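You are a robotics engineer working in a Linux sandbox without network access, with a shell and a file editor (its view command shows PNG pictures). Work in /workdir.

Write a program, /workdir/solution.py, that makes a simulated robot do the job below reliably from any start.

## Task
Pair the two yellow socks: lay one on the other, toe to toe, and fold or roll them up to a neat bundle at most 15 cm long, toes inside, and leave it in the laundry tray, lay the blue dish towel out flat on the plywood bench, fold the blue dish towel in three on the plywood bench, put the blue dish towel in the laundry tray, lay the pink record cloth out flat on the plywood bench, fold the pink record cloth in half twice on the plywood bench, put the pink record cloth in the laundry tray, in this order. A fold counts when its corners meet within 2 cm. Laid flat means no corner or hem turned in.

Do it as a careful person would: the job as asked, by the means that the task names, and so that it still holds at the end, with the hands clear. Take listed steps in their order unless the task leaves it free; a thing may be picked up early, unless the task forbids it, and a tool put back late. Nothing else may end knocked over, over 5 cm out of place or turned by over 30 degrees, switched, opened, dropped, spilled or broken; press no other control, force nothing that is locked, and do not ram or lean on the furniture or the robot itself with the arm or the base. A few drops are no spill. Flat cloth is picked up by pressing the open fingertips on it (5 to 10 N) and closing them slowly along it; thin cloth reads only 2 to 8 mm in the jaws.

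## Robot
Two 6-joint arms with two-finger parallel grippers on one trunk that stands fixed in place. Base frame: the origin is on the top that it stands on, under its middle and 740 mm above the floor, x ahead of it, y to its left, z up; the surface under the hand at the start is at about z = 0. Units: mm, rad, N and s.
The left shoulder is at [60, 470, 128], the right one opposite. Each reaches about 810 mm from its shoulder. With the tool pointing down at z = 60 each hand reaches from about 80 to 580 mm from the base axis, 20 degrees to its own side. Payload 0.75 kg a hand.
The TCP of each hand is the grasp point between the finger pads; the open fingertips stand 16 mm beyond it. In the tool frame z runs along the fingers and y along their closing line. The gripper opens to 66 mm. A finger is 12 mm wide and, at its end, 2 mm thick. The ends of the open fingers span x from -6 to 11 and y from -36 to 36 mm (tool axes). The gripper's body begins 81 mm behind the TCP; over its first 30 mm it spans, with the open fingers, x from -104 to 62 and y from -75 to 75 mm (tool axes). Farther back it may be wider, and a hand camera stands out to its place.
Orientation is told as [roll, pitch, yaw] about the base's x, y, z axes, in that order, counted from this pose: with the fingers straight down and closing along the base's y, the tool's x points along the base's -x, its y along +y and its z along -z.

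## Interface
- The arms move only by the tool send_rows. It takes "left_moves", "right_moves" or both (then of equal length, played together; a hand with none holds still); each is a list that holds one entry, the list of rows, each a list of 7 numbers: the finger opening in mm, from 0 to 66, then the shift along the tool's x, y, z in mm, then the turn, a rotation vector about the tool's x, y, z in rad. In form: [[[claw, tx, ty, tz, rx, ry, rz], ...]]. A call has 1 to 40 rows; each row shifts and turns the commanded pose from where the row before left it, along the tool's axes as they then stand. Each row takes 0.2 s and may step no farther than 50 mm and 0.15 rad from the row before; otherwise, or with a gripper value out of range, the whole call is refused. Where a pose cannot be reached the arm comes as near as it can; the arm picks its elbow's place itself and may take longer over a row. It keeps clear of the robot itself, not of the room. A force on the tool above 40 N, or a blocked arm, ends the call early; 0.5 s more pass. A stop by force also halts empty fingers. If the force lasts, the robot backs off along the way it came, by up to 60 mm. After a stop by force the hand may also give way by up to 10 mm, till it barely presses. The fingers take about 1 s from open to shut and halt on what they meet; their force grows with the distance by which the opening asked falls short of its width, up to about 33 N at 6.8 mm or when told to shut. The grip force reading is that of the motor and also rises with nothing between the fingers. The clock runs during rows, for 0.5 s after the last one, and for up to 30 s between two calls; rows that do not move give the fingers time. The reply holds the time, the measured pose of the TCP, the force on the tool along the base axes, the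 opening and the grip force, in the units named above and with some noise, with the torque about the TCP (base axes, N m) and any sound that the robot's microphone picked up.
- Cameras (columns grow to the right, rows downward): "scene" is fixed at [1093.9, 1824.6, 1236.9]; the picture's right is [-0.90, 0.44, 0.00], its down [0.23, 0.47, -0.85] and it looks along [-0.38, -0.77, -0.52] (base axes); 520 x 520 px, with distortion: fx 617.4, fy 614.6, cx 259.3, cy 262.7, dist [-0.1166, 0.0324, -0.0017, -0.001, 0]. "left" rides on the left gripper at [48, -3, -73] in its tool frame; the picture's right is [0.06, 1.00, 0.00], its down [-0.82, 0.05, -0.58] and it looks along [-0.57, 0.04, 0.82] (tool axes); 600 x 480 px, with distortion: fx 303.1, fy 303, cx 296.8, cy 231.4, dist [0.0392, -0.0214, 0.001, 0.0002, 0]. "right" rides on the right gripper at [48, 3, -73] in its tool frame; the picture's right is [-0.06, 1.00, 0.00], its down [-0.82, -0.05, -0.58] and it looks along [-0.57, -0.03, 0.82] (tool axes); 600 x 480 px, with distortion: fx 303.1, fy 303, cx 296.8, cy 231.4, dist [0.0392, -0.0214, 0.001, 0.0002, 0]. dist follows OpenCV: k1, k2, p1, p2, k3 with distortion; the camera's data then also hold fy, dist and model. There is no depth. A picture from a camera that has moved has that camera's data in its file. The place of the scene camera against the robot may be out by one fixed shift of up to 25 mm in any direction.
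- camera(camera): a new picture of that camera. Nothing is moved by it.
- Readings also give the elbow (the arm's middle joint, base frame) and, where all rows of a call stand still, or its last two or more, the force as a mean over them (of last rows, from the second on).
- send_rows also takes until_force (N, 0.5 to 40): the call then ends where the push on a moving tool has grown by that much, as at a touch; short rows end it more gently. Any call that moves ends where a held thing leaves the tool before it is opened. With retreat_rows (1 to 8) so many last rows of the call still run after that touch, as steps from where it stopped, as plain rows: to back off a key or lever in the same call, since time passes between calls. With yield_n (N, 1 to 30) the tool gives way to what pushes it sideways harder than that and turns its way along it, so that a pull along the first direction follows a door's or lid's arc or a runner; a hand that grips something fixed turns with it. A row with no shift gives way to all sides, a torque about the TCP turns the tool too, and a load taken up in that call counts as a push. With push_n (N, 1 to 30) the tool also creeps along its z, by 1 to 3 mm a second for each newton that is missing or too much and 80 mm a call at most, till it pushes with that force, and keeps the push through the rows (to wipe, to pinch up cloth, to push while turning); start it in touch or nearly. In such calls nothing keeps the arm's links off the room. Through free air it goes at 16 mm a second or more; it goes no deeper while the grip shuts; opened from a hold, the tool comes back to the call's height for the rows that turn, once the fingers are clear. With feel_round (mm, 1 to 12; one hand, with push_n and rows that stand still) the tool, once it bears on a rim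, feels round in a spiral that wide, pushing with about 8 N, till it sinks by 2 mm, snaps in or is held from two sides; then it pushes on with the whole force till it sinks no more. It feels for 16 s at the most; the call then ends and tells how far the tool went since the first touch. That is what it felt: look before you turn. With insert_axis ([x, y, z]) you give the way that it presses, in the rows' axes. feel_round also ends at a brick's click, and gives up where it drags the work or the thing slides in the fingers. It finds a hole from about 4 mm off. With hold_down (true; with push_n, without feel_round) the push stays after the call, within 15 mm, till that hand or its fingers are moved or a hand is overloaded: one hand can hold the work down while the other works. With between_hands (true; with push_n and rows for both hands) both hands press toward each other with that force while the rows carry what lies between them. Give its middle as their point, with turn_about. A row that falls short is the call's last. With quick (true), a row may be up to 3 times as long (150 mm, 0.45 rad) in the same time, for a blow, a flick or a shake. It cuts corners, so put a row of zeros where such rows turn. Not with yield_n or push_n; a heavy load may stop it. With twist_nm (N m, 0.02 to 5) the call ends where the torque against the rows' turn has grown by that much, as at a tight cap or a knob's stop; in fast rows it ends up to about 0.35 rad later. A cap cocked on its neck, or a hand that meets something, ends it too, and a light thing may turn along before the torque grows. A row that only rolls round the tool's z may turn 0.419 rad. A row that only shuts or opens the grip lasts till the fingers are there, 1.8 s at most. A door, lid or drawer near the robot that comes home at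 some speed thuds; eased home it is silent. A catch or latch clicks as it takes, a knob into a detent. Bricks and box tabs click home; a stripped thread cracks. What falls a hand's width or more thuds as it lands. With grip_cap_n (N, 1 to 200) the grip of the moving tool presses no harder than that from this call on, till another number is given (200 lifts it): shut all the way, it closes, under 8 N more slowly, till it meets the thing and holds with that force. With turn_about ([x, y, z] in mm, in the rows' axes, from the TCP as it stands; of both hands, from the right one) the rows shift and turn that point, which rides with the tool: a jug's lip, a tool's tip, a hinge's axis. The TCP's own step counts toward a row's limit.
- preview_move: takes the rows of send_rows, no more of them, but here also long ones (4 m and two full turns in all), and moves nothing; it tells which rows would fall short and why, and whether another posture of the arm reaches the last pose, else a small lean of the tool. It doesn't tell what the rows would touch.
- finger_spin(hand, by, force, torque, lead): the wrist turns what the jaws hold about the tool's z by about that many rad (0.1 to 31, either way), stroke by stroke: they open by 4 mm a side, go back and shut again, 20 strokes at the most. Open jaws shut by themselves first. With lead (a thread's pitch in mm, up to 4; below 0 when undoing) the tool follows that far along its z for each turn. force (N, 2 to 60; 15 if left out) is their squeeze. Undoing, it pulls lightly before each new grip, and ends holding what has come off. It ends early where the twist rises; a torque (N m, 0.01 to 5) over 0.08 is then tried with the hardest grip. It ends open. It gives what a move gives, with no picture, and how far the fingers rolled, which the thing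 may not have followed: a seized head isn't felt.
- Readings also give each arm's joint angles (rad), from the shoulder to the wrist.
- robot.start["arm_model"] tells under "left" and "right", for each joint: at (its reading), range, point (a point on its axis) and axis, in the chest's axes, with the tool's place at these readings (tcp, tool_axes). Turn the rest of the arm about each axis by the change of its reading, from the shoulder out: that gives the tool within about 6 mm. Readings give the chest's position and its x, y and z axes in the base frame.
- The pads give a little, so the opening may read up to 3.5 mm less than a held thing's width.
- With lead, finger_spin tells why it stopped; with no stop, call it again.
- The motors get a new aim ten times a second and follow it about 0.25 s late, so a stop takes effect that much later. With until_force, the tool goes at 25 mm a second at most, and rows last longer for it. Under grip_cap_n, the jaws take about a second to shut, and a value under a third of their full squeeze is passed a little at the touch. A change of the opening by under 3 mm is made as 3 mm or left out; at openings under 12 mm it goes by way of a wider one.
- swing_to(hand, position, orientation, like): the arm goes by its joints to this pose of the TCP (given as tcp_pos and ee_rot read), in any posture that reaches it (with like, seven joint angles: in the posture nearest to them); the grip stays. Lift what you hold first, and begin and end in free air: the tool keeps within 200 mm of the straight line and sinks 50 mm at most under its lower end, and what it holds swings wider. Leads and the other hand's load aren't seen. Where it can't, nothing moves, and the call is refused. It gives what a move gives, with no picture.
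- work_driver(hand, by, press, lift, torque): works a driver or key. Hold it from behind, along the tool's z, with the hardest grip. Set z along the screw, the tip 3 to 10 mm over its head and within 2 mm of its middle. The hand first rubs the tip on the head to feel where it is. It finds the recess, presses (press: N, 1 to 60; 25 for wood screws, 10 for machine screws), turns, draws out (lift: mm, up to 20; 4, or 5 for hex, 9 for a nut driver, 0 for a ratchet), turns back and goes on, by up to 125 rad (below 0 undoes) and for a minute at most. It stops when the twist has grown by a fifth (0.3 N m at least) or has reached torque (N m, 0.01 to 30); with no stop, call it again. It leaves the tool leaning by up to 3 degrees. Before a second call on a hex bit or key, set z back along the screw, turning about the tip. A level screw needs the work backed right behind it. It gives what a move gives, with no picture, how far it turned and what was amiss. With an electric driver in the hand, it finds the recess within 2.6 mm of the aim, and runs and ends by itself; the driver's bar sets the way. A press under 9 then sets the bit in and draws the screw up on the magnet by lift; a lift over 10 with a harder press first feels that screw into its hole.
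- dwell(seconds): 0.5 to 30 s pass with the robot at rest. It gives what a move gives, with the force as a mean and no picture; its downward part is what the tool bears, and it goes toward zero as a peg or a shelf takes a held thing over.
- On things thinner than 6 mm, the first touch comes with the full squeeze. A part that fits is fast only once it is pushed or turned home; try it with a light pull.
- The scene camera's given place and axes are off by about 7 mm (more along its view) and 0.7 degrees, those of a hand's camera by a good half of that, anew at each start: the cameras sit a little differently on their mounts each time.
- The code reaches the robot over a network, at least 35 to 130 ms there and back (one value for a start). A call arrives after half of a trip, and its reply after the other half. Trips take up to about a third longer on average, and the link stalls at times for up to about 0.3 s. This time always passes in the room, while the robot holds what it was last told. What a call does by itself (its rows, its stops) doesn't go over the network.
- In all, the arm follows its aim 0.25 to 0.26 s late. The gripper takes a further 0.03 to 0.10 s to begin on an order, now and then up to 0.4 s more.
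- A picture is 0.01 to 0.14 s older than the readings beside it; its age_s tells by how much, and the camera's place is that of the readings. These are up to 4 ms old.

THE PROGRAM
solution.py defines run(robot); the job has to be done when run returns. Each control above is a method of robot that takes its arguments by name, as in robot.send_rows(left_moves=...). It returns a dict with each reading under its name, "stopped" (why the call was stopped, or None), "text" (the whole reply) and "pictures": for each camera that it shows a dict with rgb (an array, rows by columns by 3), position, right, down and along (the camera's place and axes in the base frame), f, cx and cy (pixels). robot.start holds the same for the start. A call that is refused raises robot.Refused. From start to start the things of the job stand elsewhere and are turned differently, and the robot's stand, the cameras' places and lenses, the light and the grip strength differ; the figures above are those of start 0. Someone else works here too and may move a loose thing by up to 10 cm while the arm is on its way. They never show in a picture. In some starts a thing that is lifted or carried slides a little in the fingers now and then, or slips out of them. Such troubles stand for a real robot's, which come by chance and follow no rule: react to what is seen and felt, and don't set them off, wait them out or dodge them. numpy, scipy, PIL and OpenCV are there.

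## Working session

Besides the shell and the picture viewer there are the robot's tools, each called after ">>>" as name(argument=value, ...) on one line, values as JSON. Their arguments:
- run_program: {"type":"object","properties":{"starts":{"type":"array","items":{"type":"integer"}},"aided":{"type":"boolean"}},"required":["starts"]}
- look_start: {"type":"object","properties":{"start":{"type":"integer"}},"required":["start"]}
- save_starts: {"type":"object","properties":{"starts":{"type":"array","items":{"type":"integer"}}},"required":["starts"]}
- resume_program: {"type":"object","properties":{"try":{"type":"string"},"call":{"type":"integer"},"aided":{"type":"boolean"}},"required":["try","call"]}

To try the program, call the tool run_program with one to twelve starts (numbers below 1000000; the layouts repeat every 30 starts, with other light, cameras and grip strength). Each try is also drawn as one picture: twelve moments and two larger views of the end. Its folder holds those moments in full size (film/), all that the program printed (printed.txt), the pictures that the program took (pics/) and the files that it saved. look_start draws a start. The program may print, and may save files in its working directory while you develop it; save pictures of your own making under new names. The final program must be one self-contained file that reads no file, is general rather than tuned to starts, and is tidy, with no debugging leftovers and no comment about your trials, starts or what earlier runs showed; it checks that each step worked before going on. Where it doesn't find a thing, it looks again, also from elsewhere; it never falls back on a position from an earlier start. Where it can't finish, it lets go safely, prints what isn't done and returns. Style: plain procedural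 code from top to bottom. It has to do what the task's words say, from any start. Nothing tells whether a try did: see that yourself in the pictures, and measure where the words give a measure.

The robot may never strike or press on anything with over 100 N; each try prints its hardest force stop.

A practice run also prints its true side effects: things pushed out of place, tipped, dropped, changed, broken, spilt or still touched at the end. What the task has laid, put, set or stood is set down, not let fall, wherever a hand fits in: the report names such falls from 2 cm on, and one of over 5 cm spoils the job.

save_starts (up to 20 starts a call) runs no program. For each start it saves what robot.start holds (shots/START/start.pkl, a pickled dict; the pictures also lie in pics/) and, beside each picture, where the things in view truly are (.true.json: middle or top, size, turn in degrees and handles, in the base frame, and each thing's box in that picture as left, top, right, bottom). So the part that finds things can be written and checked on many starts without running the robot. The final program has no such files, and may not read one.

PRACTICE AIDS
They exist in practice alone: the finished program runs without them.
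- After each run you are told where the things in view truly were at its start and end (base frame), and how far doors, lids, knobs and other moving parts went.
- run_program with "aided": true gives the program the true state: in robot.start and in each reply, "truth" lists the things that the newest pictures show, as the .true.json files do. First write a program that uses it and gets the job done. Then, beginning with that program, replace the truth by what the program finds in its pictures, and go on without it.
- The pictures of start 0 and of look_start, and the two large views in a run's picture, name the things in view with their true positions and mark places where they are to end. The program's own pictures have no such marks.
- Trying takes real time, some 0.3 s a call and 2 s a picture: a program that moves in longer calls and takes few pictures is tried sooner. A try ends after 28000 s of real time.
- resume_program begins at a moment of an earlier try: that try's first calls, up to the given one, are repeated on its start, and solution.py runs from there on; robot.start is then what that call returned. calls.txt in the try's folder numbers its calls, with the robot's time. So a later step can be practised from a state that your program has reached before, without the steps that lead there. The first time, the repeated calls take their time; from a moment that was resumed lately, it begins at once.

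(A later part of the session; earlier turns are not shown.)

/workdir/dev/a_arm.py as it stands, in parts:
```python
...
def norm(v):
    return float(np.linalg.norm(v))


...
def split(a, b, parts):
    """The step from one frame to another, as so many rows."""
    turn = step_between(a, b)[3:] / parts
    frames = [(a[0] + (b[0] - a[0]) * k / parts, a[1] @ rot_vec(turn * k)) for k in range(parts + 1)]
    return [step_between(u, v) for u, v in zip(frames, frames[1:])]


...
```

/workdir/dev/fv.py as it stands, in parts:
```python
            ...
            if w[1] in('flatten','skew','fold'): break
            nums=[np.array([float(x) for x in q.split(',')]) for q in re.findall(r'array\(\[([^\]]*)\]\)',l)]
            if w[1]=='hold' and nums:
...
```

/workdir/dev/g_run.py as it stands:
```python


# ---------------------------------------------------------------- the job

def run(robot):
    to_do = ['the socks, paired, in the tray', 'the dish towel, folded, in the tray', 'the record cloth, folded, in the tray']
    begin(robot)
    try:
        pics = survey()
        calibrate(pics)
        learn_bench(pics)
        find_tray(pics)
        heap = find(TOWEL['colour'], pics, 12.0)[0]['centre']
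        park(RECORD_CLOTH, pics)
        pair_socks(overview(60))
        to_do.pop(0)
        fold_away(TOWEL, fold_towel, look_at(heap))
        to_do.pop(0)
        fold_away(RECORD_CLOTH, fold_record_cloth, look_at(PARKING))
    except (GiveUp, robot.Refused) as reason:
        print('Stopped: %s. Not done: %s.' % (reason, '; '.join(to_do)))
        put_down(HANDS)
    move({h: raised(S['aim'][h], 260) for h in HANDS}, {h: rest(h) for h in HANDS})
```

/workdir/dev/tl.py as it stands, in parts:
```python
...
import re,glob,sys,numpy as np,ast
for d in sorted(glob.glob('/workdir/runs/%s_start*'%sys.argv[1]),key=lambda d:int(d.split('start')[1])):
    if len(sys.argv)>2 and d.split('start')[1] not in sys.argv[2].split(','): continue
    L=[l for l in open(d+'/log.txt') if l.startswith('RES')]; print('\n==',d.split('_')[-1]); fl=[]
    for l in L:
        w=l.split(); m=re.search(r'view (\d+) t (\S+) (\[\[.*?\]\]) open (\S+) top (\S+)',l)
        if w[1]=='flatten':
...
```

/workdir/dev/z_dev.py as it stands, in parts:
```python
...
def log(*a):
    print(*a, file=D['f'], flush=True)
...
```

```bash
cd /workdir/dev; cat > f3.py <<'E'
"""f3.py RUN: ridge pinches of the first fold"""
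import re,glob,sys,numpy as np,ast
def cs(l):
    m=re.search(r'view (\d+) t (\S+) (\[\[.*?\]\]) open (\S+) top (\S+)',l); return m and np.array(ast.literal_eval(m.group(3)))
def hands(l): return {m[0]:np.array(m[1].split(),float) for m in re.findall(r'\| ([lr]) \[([^\]]*)\]',l)}
for R in sys.argv[1:]:
  for d in sorted(glob.glob('/workdir/runs/%s_start*'%R),key=lambda d:int(d.split('start')[1])):
    L=open(d+'/log.txt').read().split('\n'); flat=None; last=None
    for i,l in enumerate(L):
        w=l.split()
        if not l.startswith('RES'): continue
        if w[1] in('skew','flatten'): flat=cs(l); np_=0
        if w[1]=='pinch' and w[2]=='44.0' and flat is not None:
            np_+=1
            if np_==1: pr=hands(L[i-2]); pin=l
        if w[1]=='fold' and flat is not None and 'here {' in l: held=cs(l); here=l.split('here')[1].split('view')[0]; bx=np.array(ast.literal_eval(l.split('fold ')[1].split(' here')[0]))
        if w[1]=='size' and flat is not None and 'off' in l:
            c0=flat; c=cs(l); flat=None
            if max(np.linalg.norm(a-b) for a in c0 for b in c0)>420 or len(pr)<2: continue
            m=c0.mean(0); o=[]; dr=[np.array(x.replace(',',' ').split(),float) for x in re.findall(r'\[([^\]]*)\]',here)]
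            info=re.findall(r"z=(\S+) F=(\S+) -> (\S+)/\S+ lean=\S+.*?roll=([-\d.]+)",pin)
            for k,h in enumerate('lr'):
                n,f=[[j for j in range(4) if (c0[j,0]>m[0])==far and (c0[j,1]>m[1])==(h=='l')][0] for far in (0,1)]
                mid=(c0[n]+c0[f])/2; bm=bx[(bx[:,1]>m[1])==(h=='l')].mean(0)
                hemnear=c[:,0].mean()<370; dx=(c[f,0]-c[n,0])*(1 if hemnear else -1)
                o.append('%s box%+3.0f drift%+3.0f hand%+3.0f F%4.1f op%s roll%5s in %2.0f/%2.0f near-far%+3.0f dy%+3.0f'%(h,bm[0]-mid[0],dr[k][0],pr[h][0]-mid[0],float(info[k][1]),info[k][2],info[k][3][:-1],held[n,0]-c0[n,0],c0[f,0]-held[f,0],dx,c[f,1]-c[n,1]))
            print(d[-12:].replace('_start',':'),'N' if hemnear else 'F',np_,' | '.join(o))
E
python3 f3.py 039 041
```

```text
039:183 N 3 l box -0 drift +2 hand +2 F12.0 op2.0 roll 0.02 in 56/-4 near-far+16 dy+64 | r box -0 drift +0 hand +2 F15.5 op0.0 roll 0.00 in 135/-13 near-far-116 dy+76
039:183 N 1 l box -4 drift +0 hand -4 F12.4 op1.7 roll 0.02 in 53/-2 near-far -5 dy -1 | r box -0 drift -2 hand -2 F14.4 op2.0 roll 0.01 in 55/-4 near-far -4 dy +0
039:186 N 1 l box-10 drift -2 hand-10 F17.8 op1.9 roll 0.00 in 65/-16 near-far -4 dy-13 | r box-14 drift +2 hand-10 F16.9 op2.1 roll 0.00 in 54/21 near-far +1 dy-10
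039:188 N 1 l box -2 drift +2 hand +6 F15.2 op2.1 roll 0.00 in 55/ 8 near-far+20 dy+15 | r box +2 drift +0 hand -2 F13.7 op2.3 roll 0.00 in 70/-12 near-far +2 dy+13
039:190 N 1 l box +4 drift +0 hand -2 F14.1 op2.2 roll 0.00 in 45/ 0 near-far+16 dy-25 | r box +2 drift +0 hand +6 F13.0 op2.1 roll 0.00 in 53/14 near-far+18 dy-11
039:191 N 1 l box -1 drift -2 hand -2 F15.7 op1.3 roll 0.00 in 58/-9 near-far +3 dy +3 | r box -1 drift +2 hand +2 F13.1 op2.0 roll 0.00 in 63/-6 near-far+52 dy+50
039:199 N 1 l box -8 drift +0 hand -6 F17.7 op1.9 roll 0.00 in 48/-6 near-far +0 dy+13 | r box -6 drift +0 hand -3 F16.3 op1.9 roll 0.00 in 45/-1 near-far-10 dy +7
039:200 N 1 l box -4 drift +0 hand -4 F15.6 op2.0 roll 0.00 in 56/-5 near-far +2 dy -6 | r box -8 drift +0 hand -2 F15.9 op1.8 roll 0.00 in 57/-11 near-far -6 dy -3
039:201 N 1 l box +4 drift -2 hand +4 F13.5 op2.2 roll 0.00 in 59/-8 near-far +0 dy +6 | r box -0 drift +0 hand +2 F15.1 op1.9 roll 0.00 in 62/-9 near-far -1 dy +6
039:202 N 1 l box -3 drift -2 hand +4 F17.1 op2.0 roll 0.00 in 58/-11 near-far +1 dy -3 | r box -4 drift +0 hand -6 F15.4 op2.0 roll 0.00 in 56/-4 near-far +2 dy -6
039:203 N 1 l box -1 drift +0 hand +2 F14.5 op1.9 roll-0.02 in 65/23 near-far+20 dy+18 | r box +0 drift +0 hand +0 F16.3 op1.9 roll 0.00 in 61/ 1 near-far -5 dy +6
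041:213 N 1 l box -4 drift -2 hand -4 F15.7 op2.1 roll 0.00 in 53/-6 near-far -2 dy-15 | r box +2 drift -2 hand +2 F12.6 op1.8 roll 0.02 in 59/ 7 near-far+15 dy-13
041:216 N 1 l box -6 drift -2 hand -7 F14.5 op2.1 roll 0.00 in 61/13 near-far +5 dy+13 | r box -8 drift -2 hand -6 F15.1 op1.8 roll 0.00 in 60/-5 near-far -3 dy+13
041:216 N 1 l box -6 drift -2 hand -8 F14.8 op1.8 roll 0.00 in 57/-1 near-far +5 dy +4 | r box -3 drift -2 hand -4 F14.2 op2.1 roll 0.00 in 62/-12 near-far +3 dy +3
041:218 N 1 l box +2 drift +0 hand +6 F15.7 op1.9 roll 0.00 in 57/ 7 near-far+30 dy -8 | r box -0 drift +0 hand +0 F14.4 op2.2 roll 0.00 in 63/16 near-far+26 dy-12
041:218 N 1 l box +6 drift +0 hand+10 F14.9 op1.9 roll 0.00 in 67/23 near-far+24 dy+18 | r box +1 drift +0 hand +6 F16.4 op1.9 roll 0.00 in 62/-8 near-far +3 dy +9
041:220 N 1 l box -2 drift -2 hand -4 F15.0 op1.8 roll 0.00 in 56/ 0 near-far -1 dy +5 | r box -2 drift +0 hand +3 F15.5 op1.8 roll 0.02 in 59/-8 near-far +0 dy +8
041:221 F 1 l box -4 drift +0 hand -4 F16.6 op2.2 roll 0.00 in 20/59 near-far+22 dy -8 | r box-14 drift +2 hand-10 F12.0 op2.0 roll 0.00 in 11/62 near-far+20 dy -9
041:221 F 1 l box -2 drift +0 hand -2 F15.0 op1.9 roll 0.00 in  7/57 near-far+21 dy +1 | r box-13 drift +0 hand-10 F13.0 op2.2 roll 0.00 in 17/69 near-far+17 dy -6
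041:224 F 1 l box -2 drift +0 hand -4 F13.8 op1.8 roll 0.00 in -1/59 near-far +1 dy-11 | r box +1 drift +4 hand +6 F15.6 op2.1 roll 0.00 in -10/65 near-far -2 dy-29
041:224 F 2 l box +5 drift -2 hand +2 F16.2 op0.0 roll 0.00 in 10/72 near-far+28 dy +0 | r box -8 drift +4 hand -3 F16.2 op2.1 roll 0.00 in -16/61 near-far-16 dy-14
041:226 N 1 l box +4 drift -2 hand +2 F15.1 op2.1 roll 0.00 in 55/-3 near-far +4 dy +8 | r box -4 drift +0 hand -4 F13.5 op2.1 roll 0.00 in 58/-9 near-far -2 dy +6
041:229 F 2 l box -6 drift +2 hand -5 F13.9 op0.0 roll 0.00 in  2/55 near-far +4 dy-16 | r box -4 drift +0 hand -1 F12.5 op2.0 roll 0.00 in -11/77 near-far+14 dy -8
041:229 F 1 l box -7 drift +0 hand -6 F14.1 op2.0 roll-0.02 in -13/56 near-far +1 dy +3 | r box -5 drift +0 hand -4 F14.1 op2.0 roll 0.00 in -10/54 near-far +0 dy +3
```

```bash
cd /workdir/dev; cat > f4.py <<'E'
"""f4.py RUN: shear before and after the first fold"""
import re,glob,sys,numpy as np,ast
def cs(l):
    m=re.search(r'view (\d+) t (\S+) (\[\[.*?\]\]) open (\S+) top (\S+)',l); return m and np.array(ast.literal_eval(m.group(3)),float)
for R in sys.argv[1:]:
  for d in sorted(glob.glob('/workdir/runs/%s_start*'%R),key=lambda d:int(d.split('start')[1])):
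    L=open(d+'/log.txt').read().split('\n'); sk=[]; laid=None
    for i,l in enumerate(L):
        w=l.split()
        if not l.startswith('RES'): continue
        if w[1]=='flatten': sk=[]; seen=[]
        if w[1]=='skew': sk.append(cs(l)); seen.append(w[2])
        if w[1]=='fold' and 'here {' in l: held=cs(l)
        if w[1]=='laid': laid=cs(l)
        if w[1]=='size' and sk and 'off' in l:
            c0=sk[-1]; c=cs(l); m=c0.mean(0)
            if max(np.linalg.norm(a-b) for a in c0 for b in c0)<420:
                I={(far,left):[j for j in range(4) if (c0[j,0]>m[0])==far and (c0[j,1]>m[1])==left][0] for far in (0,1) for left in (0,1)}
                def shear(c):
                    u=(c[I[1,0]]+c[I[1,1]]-c[I[0,0]]-c[I[0,1]])[:2]/2; v=(c[I[0,1]]+c[I[1,1]]-c[I[0,0]]-c[I[1,0]])[:2]/2; return round(u@v/np.linalg.norm(v))
                dx=[(c[I[1,k]]-c[I[0,k]])[0] for k in (1,0)]
                print(d[-12:].replace('_start',':'),'seen',seen,'shear',[shear(x) for x in sk],'held',shear(held),'laid',laid is not None and shear(laid),'end',shear(c),'dx',dx)
            sk=[]
E
python3 f4.py 039 041
```

```text
039:183 seen ['-14', '-4'] shear [7, 3] held 1 laid 71 end 71 dx [np.float64(16.0), np.float64(-116.0)]
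039:183 seen ['-15', '-4'] shear [11, 5] held 6 laid 0 end 0 dx [np.float64(-5.0), np.float64(-4.0)]
039:186 seen ['11', '4'] shear [-5, -1] held -10 laid -12 end -12 dx [np.float64(-4.0), np.float64(1.0)]
039:188 seen ['-3'] shear [6] held 7 laid 15 end 15 dx [np.float64(20.0), np.float64(2.0)]
039:190 seen ['-3'] shear [-3] held -4 laid -19 end -18 dx [np.float64(16.0), np.float64(18.0)]
039:191 seen ['-16', '-7'] shear [10, 4] held 6 laid 25 end 24 dx [np.float64(3.0), np.float64(52.0)]
039:199 seen ['4'] shear [-1] held 5 laid 11 end 10 dx [np.float64(0.0), np.float64(-10.0)]
039:200 seen ['9'] shear [-8] held -8 laid -5 end -4 dx [np.float64(2.0), np.float64(-6.0)]
039:201 seen ['-7'] shear [6] held 5 laid 6 end 6 dx [np.float64(0.0), np.float64(-1.0)]
039:202 seen ['26', '8'] shear [-19, -7] held -6 laid -4 end -5 dx [np.float64(1.0), np.float64(2.0)]
039:203 seen ['-14', '-3'] shear [12, 4] held 5 laid 13 end 13 dx [np.float64(20.0), np.float64(-5.0)]
041:213 seen ['-0'] shear [0] held -6 laid -14 end -14 dx [np.float64(-2.0), np.float64(15.0)]
041:216 seen ['-14', '-12', 'end'] shear [13, 8, 3] held 12 laid 13 end 13 dx [np.float64(5.0), np.float64(-3.0)]
041:216 seen ['-13', '-6'] shear [7, 3] held 4 laid 4 end 4 dx [np.float64(5.0), np.float64(3.0)]
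041:218 seen ['5'] shear [-5] held -7 laid -9 end -9 dx [np.float64(30.0), np.float64(26.0)]
041:218 seen ['-10', '-3'] shear [6, 2] held 0 laid 15 end 15 dx [np.float64(24.0), np.float64(3.0)]
041:220 seen ['-15', '-7'] shear [10, 5] held 4 laid 7 end 6 dx [np.float64(-1.0), np.float64(0.0)]
041:221 seen ['-0'] shear [-4] held -8 laid -8 end -9 dx [np.float64(-22.0), np.float64(-20.0)]
041:221 seen ['-1'] shear [-6] held -11 laid -3 end -4 dx [np.float64(-21.0), np.float64(-17.0)]
041:224 seen ['8'] shear [-4] held -1 laid -20 end -20 dx [np.float64(-1.0), np.float64(2.0)]
041:224 seen ['15', '7'] shear [-12, -2] held 0 laid -8 end -7 dx [np.float64(-28.0), np.float64(16.0)]
041:226 seen ['-4'] shear [5] held 4 laid 7 end 7 dx [np.float64(4.0), np.float64(-2.0)]
041:229 seen ['10', '5'] shear [-8, -5] held -16 laid -13 end -12 dx [np.float64(-4.0), np.float64(-14.0)]
041:229 seen ['-3'] shear [4] held 4 laid 3 end 3 dx [np.float64(-1.0), np.float64(0.0)]
```

```bash
cd /workdir/dev; wc -l a_arm.py b_cam.py d_see.py c_hand.py e_cloth.py f_sock.py g_run.py; cat a_arm.py
```

```text
  287 a_arm.py
  139 b_cam.py
  252 d_see.py
  546 c_hand.py
  417 e_cloth.py
  237 f_sock.py
   23 g_run.py
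 1901 total
from itertools import permutations, product, takewhile

import numpy as np
import cv2
from scipy import ndimage
from scipy.spatial.transform import Rotation

# ---------------------------------------------------------------- the arms

HANDS = ('left', 'right')
SIDE = {'left': 1.0, 'right': -1.0}
UPPER_ARM, ELBOW_BEND, FOREARM, HAND = 305.94, 0.1974, 300.0, 199.7
DOWN = np.diag([-1.0, 1.0, -1.0])
TIP = np.array([3.0, 0.0, 16.0])
OPEN = 66.0
TIME_LIMIT = 1700.0

S = {}


class GiveUp(Exception):
    """A step cannot be finished."""


def attempts(count):
    """Counts tries at a step, for as long as there is time."""
    return takewhile(lambda attempt: S['last']['time_s'] < TIME_LIMIT, range(count))


def vec(*values):
    return np.array(values, float)


def norm(v):
    return float(np.linalg.norm(v))


def unit(v):
    return np.asarray(v, float) / (norm(v) + 1e-9)


def heading(angle):
    return vec(np.cos(angle), np.sin(angle))


def angle_of(v):
    return float(np.arctan2(v[1], v[0]))


def across(v):
    return vec(-v[1], v[0])


def cross(a, b):
    return a[..., 0] * b[..., 1] - a[..., 1] * b[..., 0]


def wrap(angle):
    return (angle + np.pi) % (2 * np.pi) - np.pi


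def turned(v, angle):
    return rot_z(angle)[:2, :2] @ v


def rot_z(a):
    c, s = np.cos(a), np.sin(a)
    return np.array([[c, -s, 0], [s, c, 0], [0, 0, 1.0]])


def rot_y(a):
    c, s = np.cos(a), np.sin(a)
    return np.array([[c, 0, s], [0, 1.0, 0], [-s, 0, c]])


def rot_vec(v):
    return cv2.Rodrigues(np.asarray(v, float))[0]


def forward(hand, q):
    """Place and axes of the TCP for six joint angles."""
    turn = rot_z(q[0])
    fore = turn @ rot_y(q[1] + q[2])
    axes = fore @ rot_z(q[3]) @ rot_y(q[4]) @ rot_z(q[5])
    upper = (turn @ rot_y(q[1] + ELBOW_BEND))[:, 2]
    return S['shoulder'][hand] + UPPER_ARM * upper + FOREARM * fore[:, 2] + HAND * axes[:, 2], axes


def inverse(hand, tcp, axes):
    """Joint angles for a TCP pose, or None where the wrist is out of reach."""
    w = tcp - HAND * axes[:, 2] - S['shoulder'][hand]
    d = norm(w)
    if not 100 < d < UPPER_ARM + FOREARM - 2:
        return None
    turn, slope = np.arctan2(w[1], w[0]), np.arctan2(np.hypot(w[0], w[1]), w[2])
    lift = slope - np.arccos((UPPER_ARM ** 2 + d * d - FOREARM ** 2) / (2 * UPPER_ARM * d)) - ELBOW_BEND
    fore = slope + np.arccos((FOREARM ** 2 + d * d - UPPER_ARM ** 2) / (2 * FOREARM * d))
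    m = (rot_z(turn) @ rot_y(fore)).T @ axes
    return vec(turn, lift, fore - lift, np.arctan2(m[1, 2], m[0, 2]),
               np.arccos(np.clip(m[2, 2], -1, 1)), np.arctan2(m[2, 1], -m[2, 0]))


def mirror(hand):
    return vec(-SIDE[hand], 1, 1, -SIDE[hand], 1, -SIDE[hand])


def joint_readings(hand):
    return np.delete(S['last'][hand + '_joint angles'], 2) * mirror(hand)


def read_pose(hand):
    last = S['last']
    return vec(*last[hand + '_tcp_pos']), Rotation.from_euler('xyz', last[hand + '_ee_rot']).as_matrix() @ DOWN


# A pose is [x, y, z, yaw, lean x, lean y]: where the fingertips are, which way the hand's camera
# faces, and how far (rad) the fingers tilt from straight down toward +x and +y.

def pose(xy, z, yaw, lean=(0, 0)):
    return vec(xy[0], xy[1], z, yaw, lean[0], lean[1])


def raised(p, z):
    return pose(p, z, p[3], p[4:])


def shifted(p, by):
    return pose(p[:2] + by, p[2], p[3], p[4:])


def frame_of(p):
    axes = rot_vec([p[5], -p[4], 0]) @ rot_z(p[3]) @ DOWN
    return p[:3] - axes @ TIP, axes


def backed(p, by):
    """A pose drawn back along the fingers."""
    return p - np.r_[by * frame_of(p)[1][:, 2], 0, 0, 0]


def pose_of(hand, tcp, axes):
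    z = axes[:, 2]
    lean = unit(z[:2]) * np.arccos(np.clip(-z[2], -1, 1))
    level = rot_vec([lean[1], -lean[0], 0]).T @ axes
    tip = tcp + axes @ TIP
    out = bearing(hand, tip)
    return pose(tip, tip[2], out + wrap(angle_of(-level[:, 0]) - out), lean)


def bearing(hand, xy):
    """The direction from a hand's shoulder to a place."""
    return angle_of(np.asarray(xy[:2]) - S['shoulder'][hand][:2])


def distance(hand, xy):
    return norm(np.asarray(xy[:2]) - S['shoulder'][hand][:2])


def motor_angles(hand, p):
    """What the motors must read for the fingertips to be truly at a pose; None if they cannot."""
    q = inverse(hand, *frame_of(p))
    if q is None:
        return None
    q = q - S['error'][hand][:6]
    fits = -1.7 < q[1] < 1.2 and 0.55 < q[2] < 3.0 and abs(q[3]) < 1.6 and 0.15 < q[4] < 2.16 and abs(q[5]) < 3.02
    return q if fits else None


def within_reach(hand, p, way, most=1.5):
    """The pose with as little further lean along `way` as brings it in reach, or None."""
    for extra in np.arange(0, most, 0.03):
        trial = p + np.r_[0, 0, 0, 0, way * extra]
        if motor_angles(hand, trial) is not None:
            return trial
    return None


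def where(hand):
    """The true pose of the fingertips, from the motors and the calibration."""
    return pose_of(hand, *forward(hand, joint_readings(hand) + S['error'][hand][:6]))


def motor_frame(hand, p):
    """What the TCP must read for the fingertips to be at a pose, leaning more or turning less if need be; else None."""
    out = bearing(hand, p)
    for way in (1, -1):
        for limit in (2.9, 2.6, 2.3):
            near = within_reach(hand, pose(p, p[2], out + np.clip(p[3] - out, -limit, limit), p[4:]), way * heading(out))
            if near is not None:
                return forward(hand, motor_angles(hand, near))
    return None


def step_between(a, b):
    return np.r_[a[1].T @ (b[0] - a[0]), cv2.Rodrigues(a[1].T @ b[1])[0].ravel()]


def split(a, b, parts):
    """The step from one frame to another, as so many rows."""
    turn = step_between(a, b)[3:] / parts
    frames = [(a[0] + (b[0] - a[0]) * k / parts, a[1] @ rot_vec(turn * k)) for k in range(parts + 1)]
    return [step_between(u, v) for u, v in zip(frames, frames[1:])]


def move(*legs, **options):
    """Plays legs one after the other; returns False if they are out of reach or the robot stopped on the way.

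    A leg is a dict: under a hand's name its next pose, 'grip' the openings by hand,
    'speed' in mm/s and 'rows' the least number of rows.
    """
    hands = [h for h in HANDS if any(h in leg or h in leg.get('grip', {}) for leg in legs)]
    if any(leg.get('speed', 0) > 245 for leg in legs):
        options['quick'] = True
    longest, widest = (148, 0.44) if 'quick' in options else (49, 0.147)
    rows = {h: [] for h in hands}
    aim, sent, grip = dict(S['aim']), dict(S['sent']), dict(S['grip'])
    for leg in legs:
        goal = {h: leg.get(h, aim[h]) for h in hands}
        opening = {h: leg.get('grip', {}).get(h, grip[h]) for h in hands}
        way = max(norm(goal[h][:3] - aim[h][:3]) for h in hands)
        turn = max(norm(goal[h][3:] - aim[h][3:]) for h in hands)
        count = int(max(leg.get('rows', 1), np.ceil(way / (0.2 * leg.get('speed', 230))), np.ceil(1.1 * turn / widest)))
        for share in np.arange(1, count + 1) / count:
            frame = {h: motor_frame(h, aim[h] + share * (goal[h] - aim[h])) if h in leg else sent[h] for h in hands}
            if None in frame.values():
                log('RES unreachable', aim, goal)  #DEV
                return False
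            steps = [step_between(sent[h], frame[h]) for h in hands]
            parts = 1 + int(max(max(norm(s[:3]) / longest, norm(s[3:]) / widest) for s in steps))
            for h in hands:
                width = grip[h] + share * (opening[h] - grip[h])
                rows[h] += [np.round(np.r_[width, s], 6).tolist() for s in split(sent[h], frame[h], parts)]
                sent[h] = frame[h]
        aim.update(goal)
        grip.update(opening)
    for first in range(0, len(rows[hands[0]]), 40):
        S['last'] = S['robot'].send_rows(**{h + '_moves': [rows[h][first:first + 40]] for h in hands}, **options)
        trace_move(hands, sent, len(rows[hands[0]]))  #DEV
        if S['last']['stopped'] or 'out of reach' in S['last']['text']:
            for h in hands:
                take_stock(h, 0 in (S['grip'][h], grip[h]))
                if joint_readings(h)[2] < ELBOW_BEND + 0.05:
                    bend_elbow(h)
            return False
    S['aim'], S['sent'], S['grip'] = aim, sent, grip
    return True


def take_stock(hand, told_to_shut=False):
    """Starts the bookkeeping of commands anew from the readings."""
    S['aim'][hand], S['sent'][hand] = where(hand), read_pose(hand)
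    opening = S['last'][hand + '_opening']
    S['grip'][hand] = 0.0 if told_to_shut and opening < 24 else float(np.clip(opening, 0.1, OPEN))


def realign(hand):
    """Sends a hand to its commanded pose anew and by its joints, since the robot shifts that while it keeps up a push."""
    tcp, axes = S['sent'][hand]
    q = inverse(hand, tcp, axes)
    like = np.insert((joint_readings(hand) if q is None else q) * mirror(hand), 2, 0.0)
    try:
        S['last'] = S['robot'].swing_to(hand=hand, position=tcp.tolist(), like=like.tolist(),
                                        orientation=Rotation.from_matrix(axes @ DOWN).as_euler('xyz').tolist())
        trace_move([hand], S['sent'], 0)  #DEV
    except S['robot'].Refused:
        take_stock(hand, S['grip'][hand] == 0)


def bend_elbow(hand):
    """Frees an arm whose elbow has snapped through at full stretch."""
    p = S['aim'][hand]
    p = raised(shifted(p, -60 * heading(bearing(hand, p))), max(p[2], 100))
    log('RES elbow', hand)  #DEV
    if motor_frame(hand, p):
        S['aim'][hand], S['sent'][hand] = p, motor_frame(hand, p)
        realign(hand)


def begin(robot):
    S.clear()
    S.update(robot=robot, last=robot.start, aim={}, sent={}, grip={}, doubted=False,
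             floor=dict.fromkeys(HANDS, 2.0), roll=dict.fromkeys(HANDS, 0.0), error={h: np.zeros(12) for h in HANDS})
    chest = vec(*robot.start['chest position'])
    S['shoulder'] = {h: chest + robot.start['arm_model'][h]['point'][1] for h in HANDS}
    for hand in HANDS:
        take_stock(hand)
```

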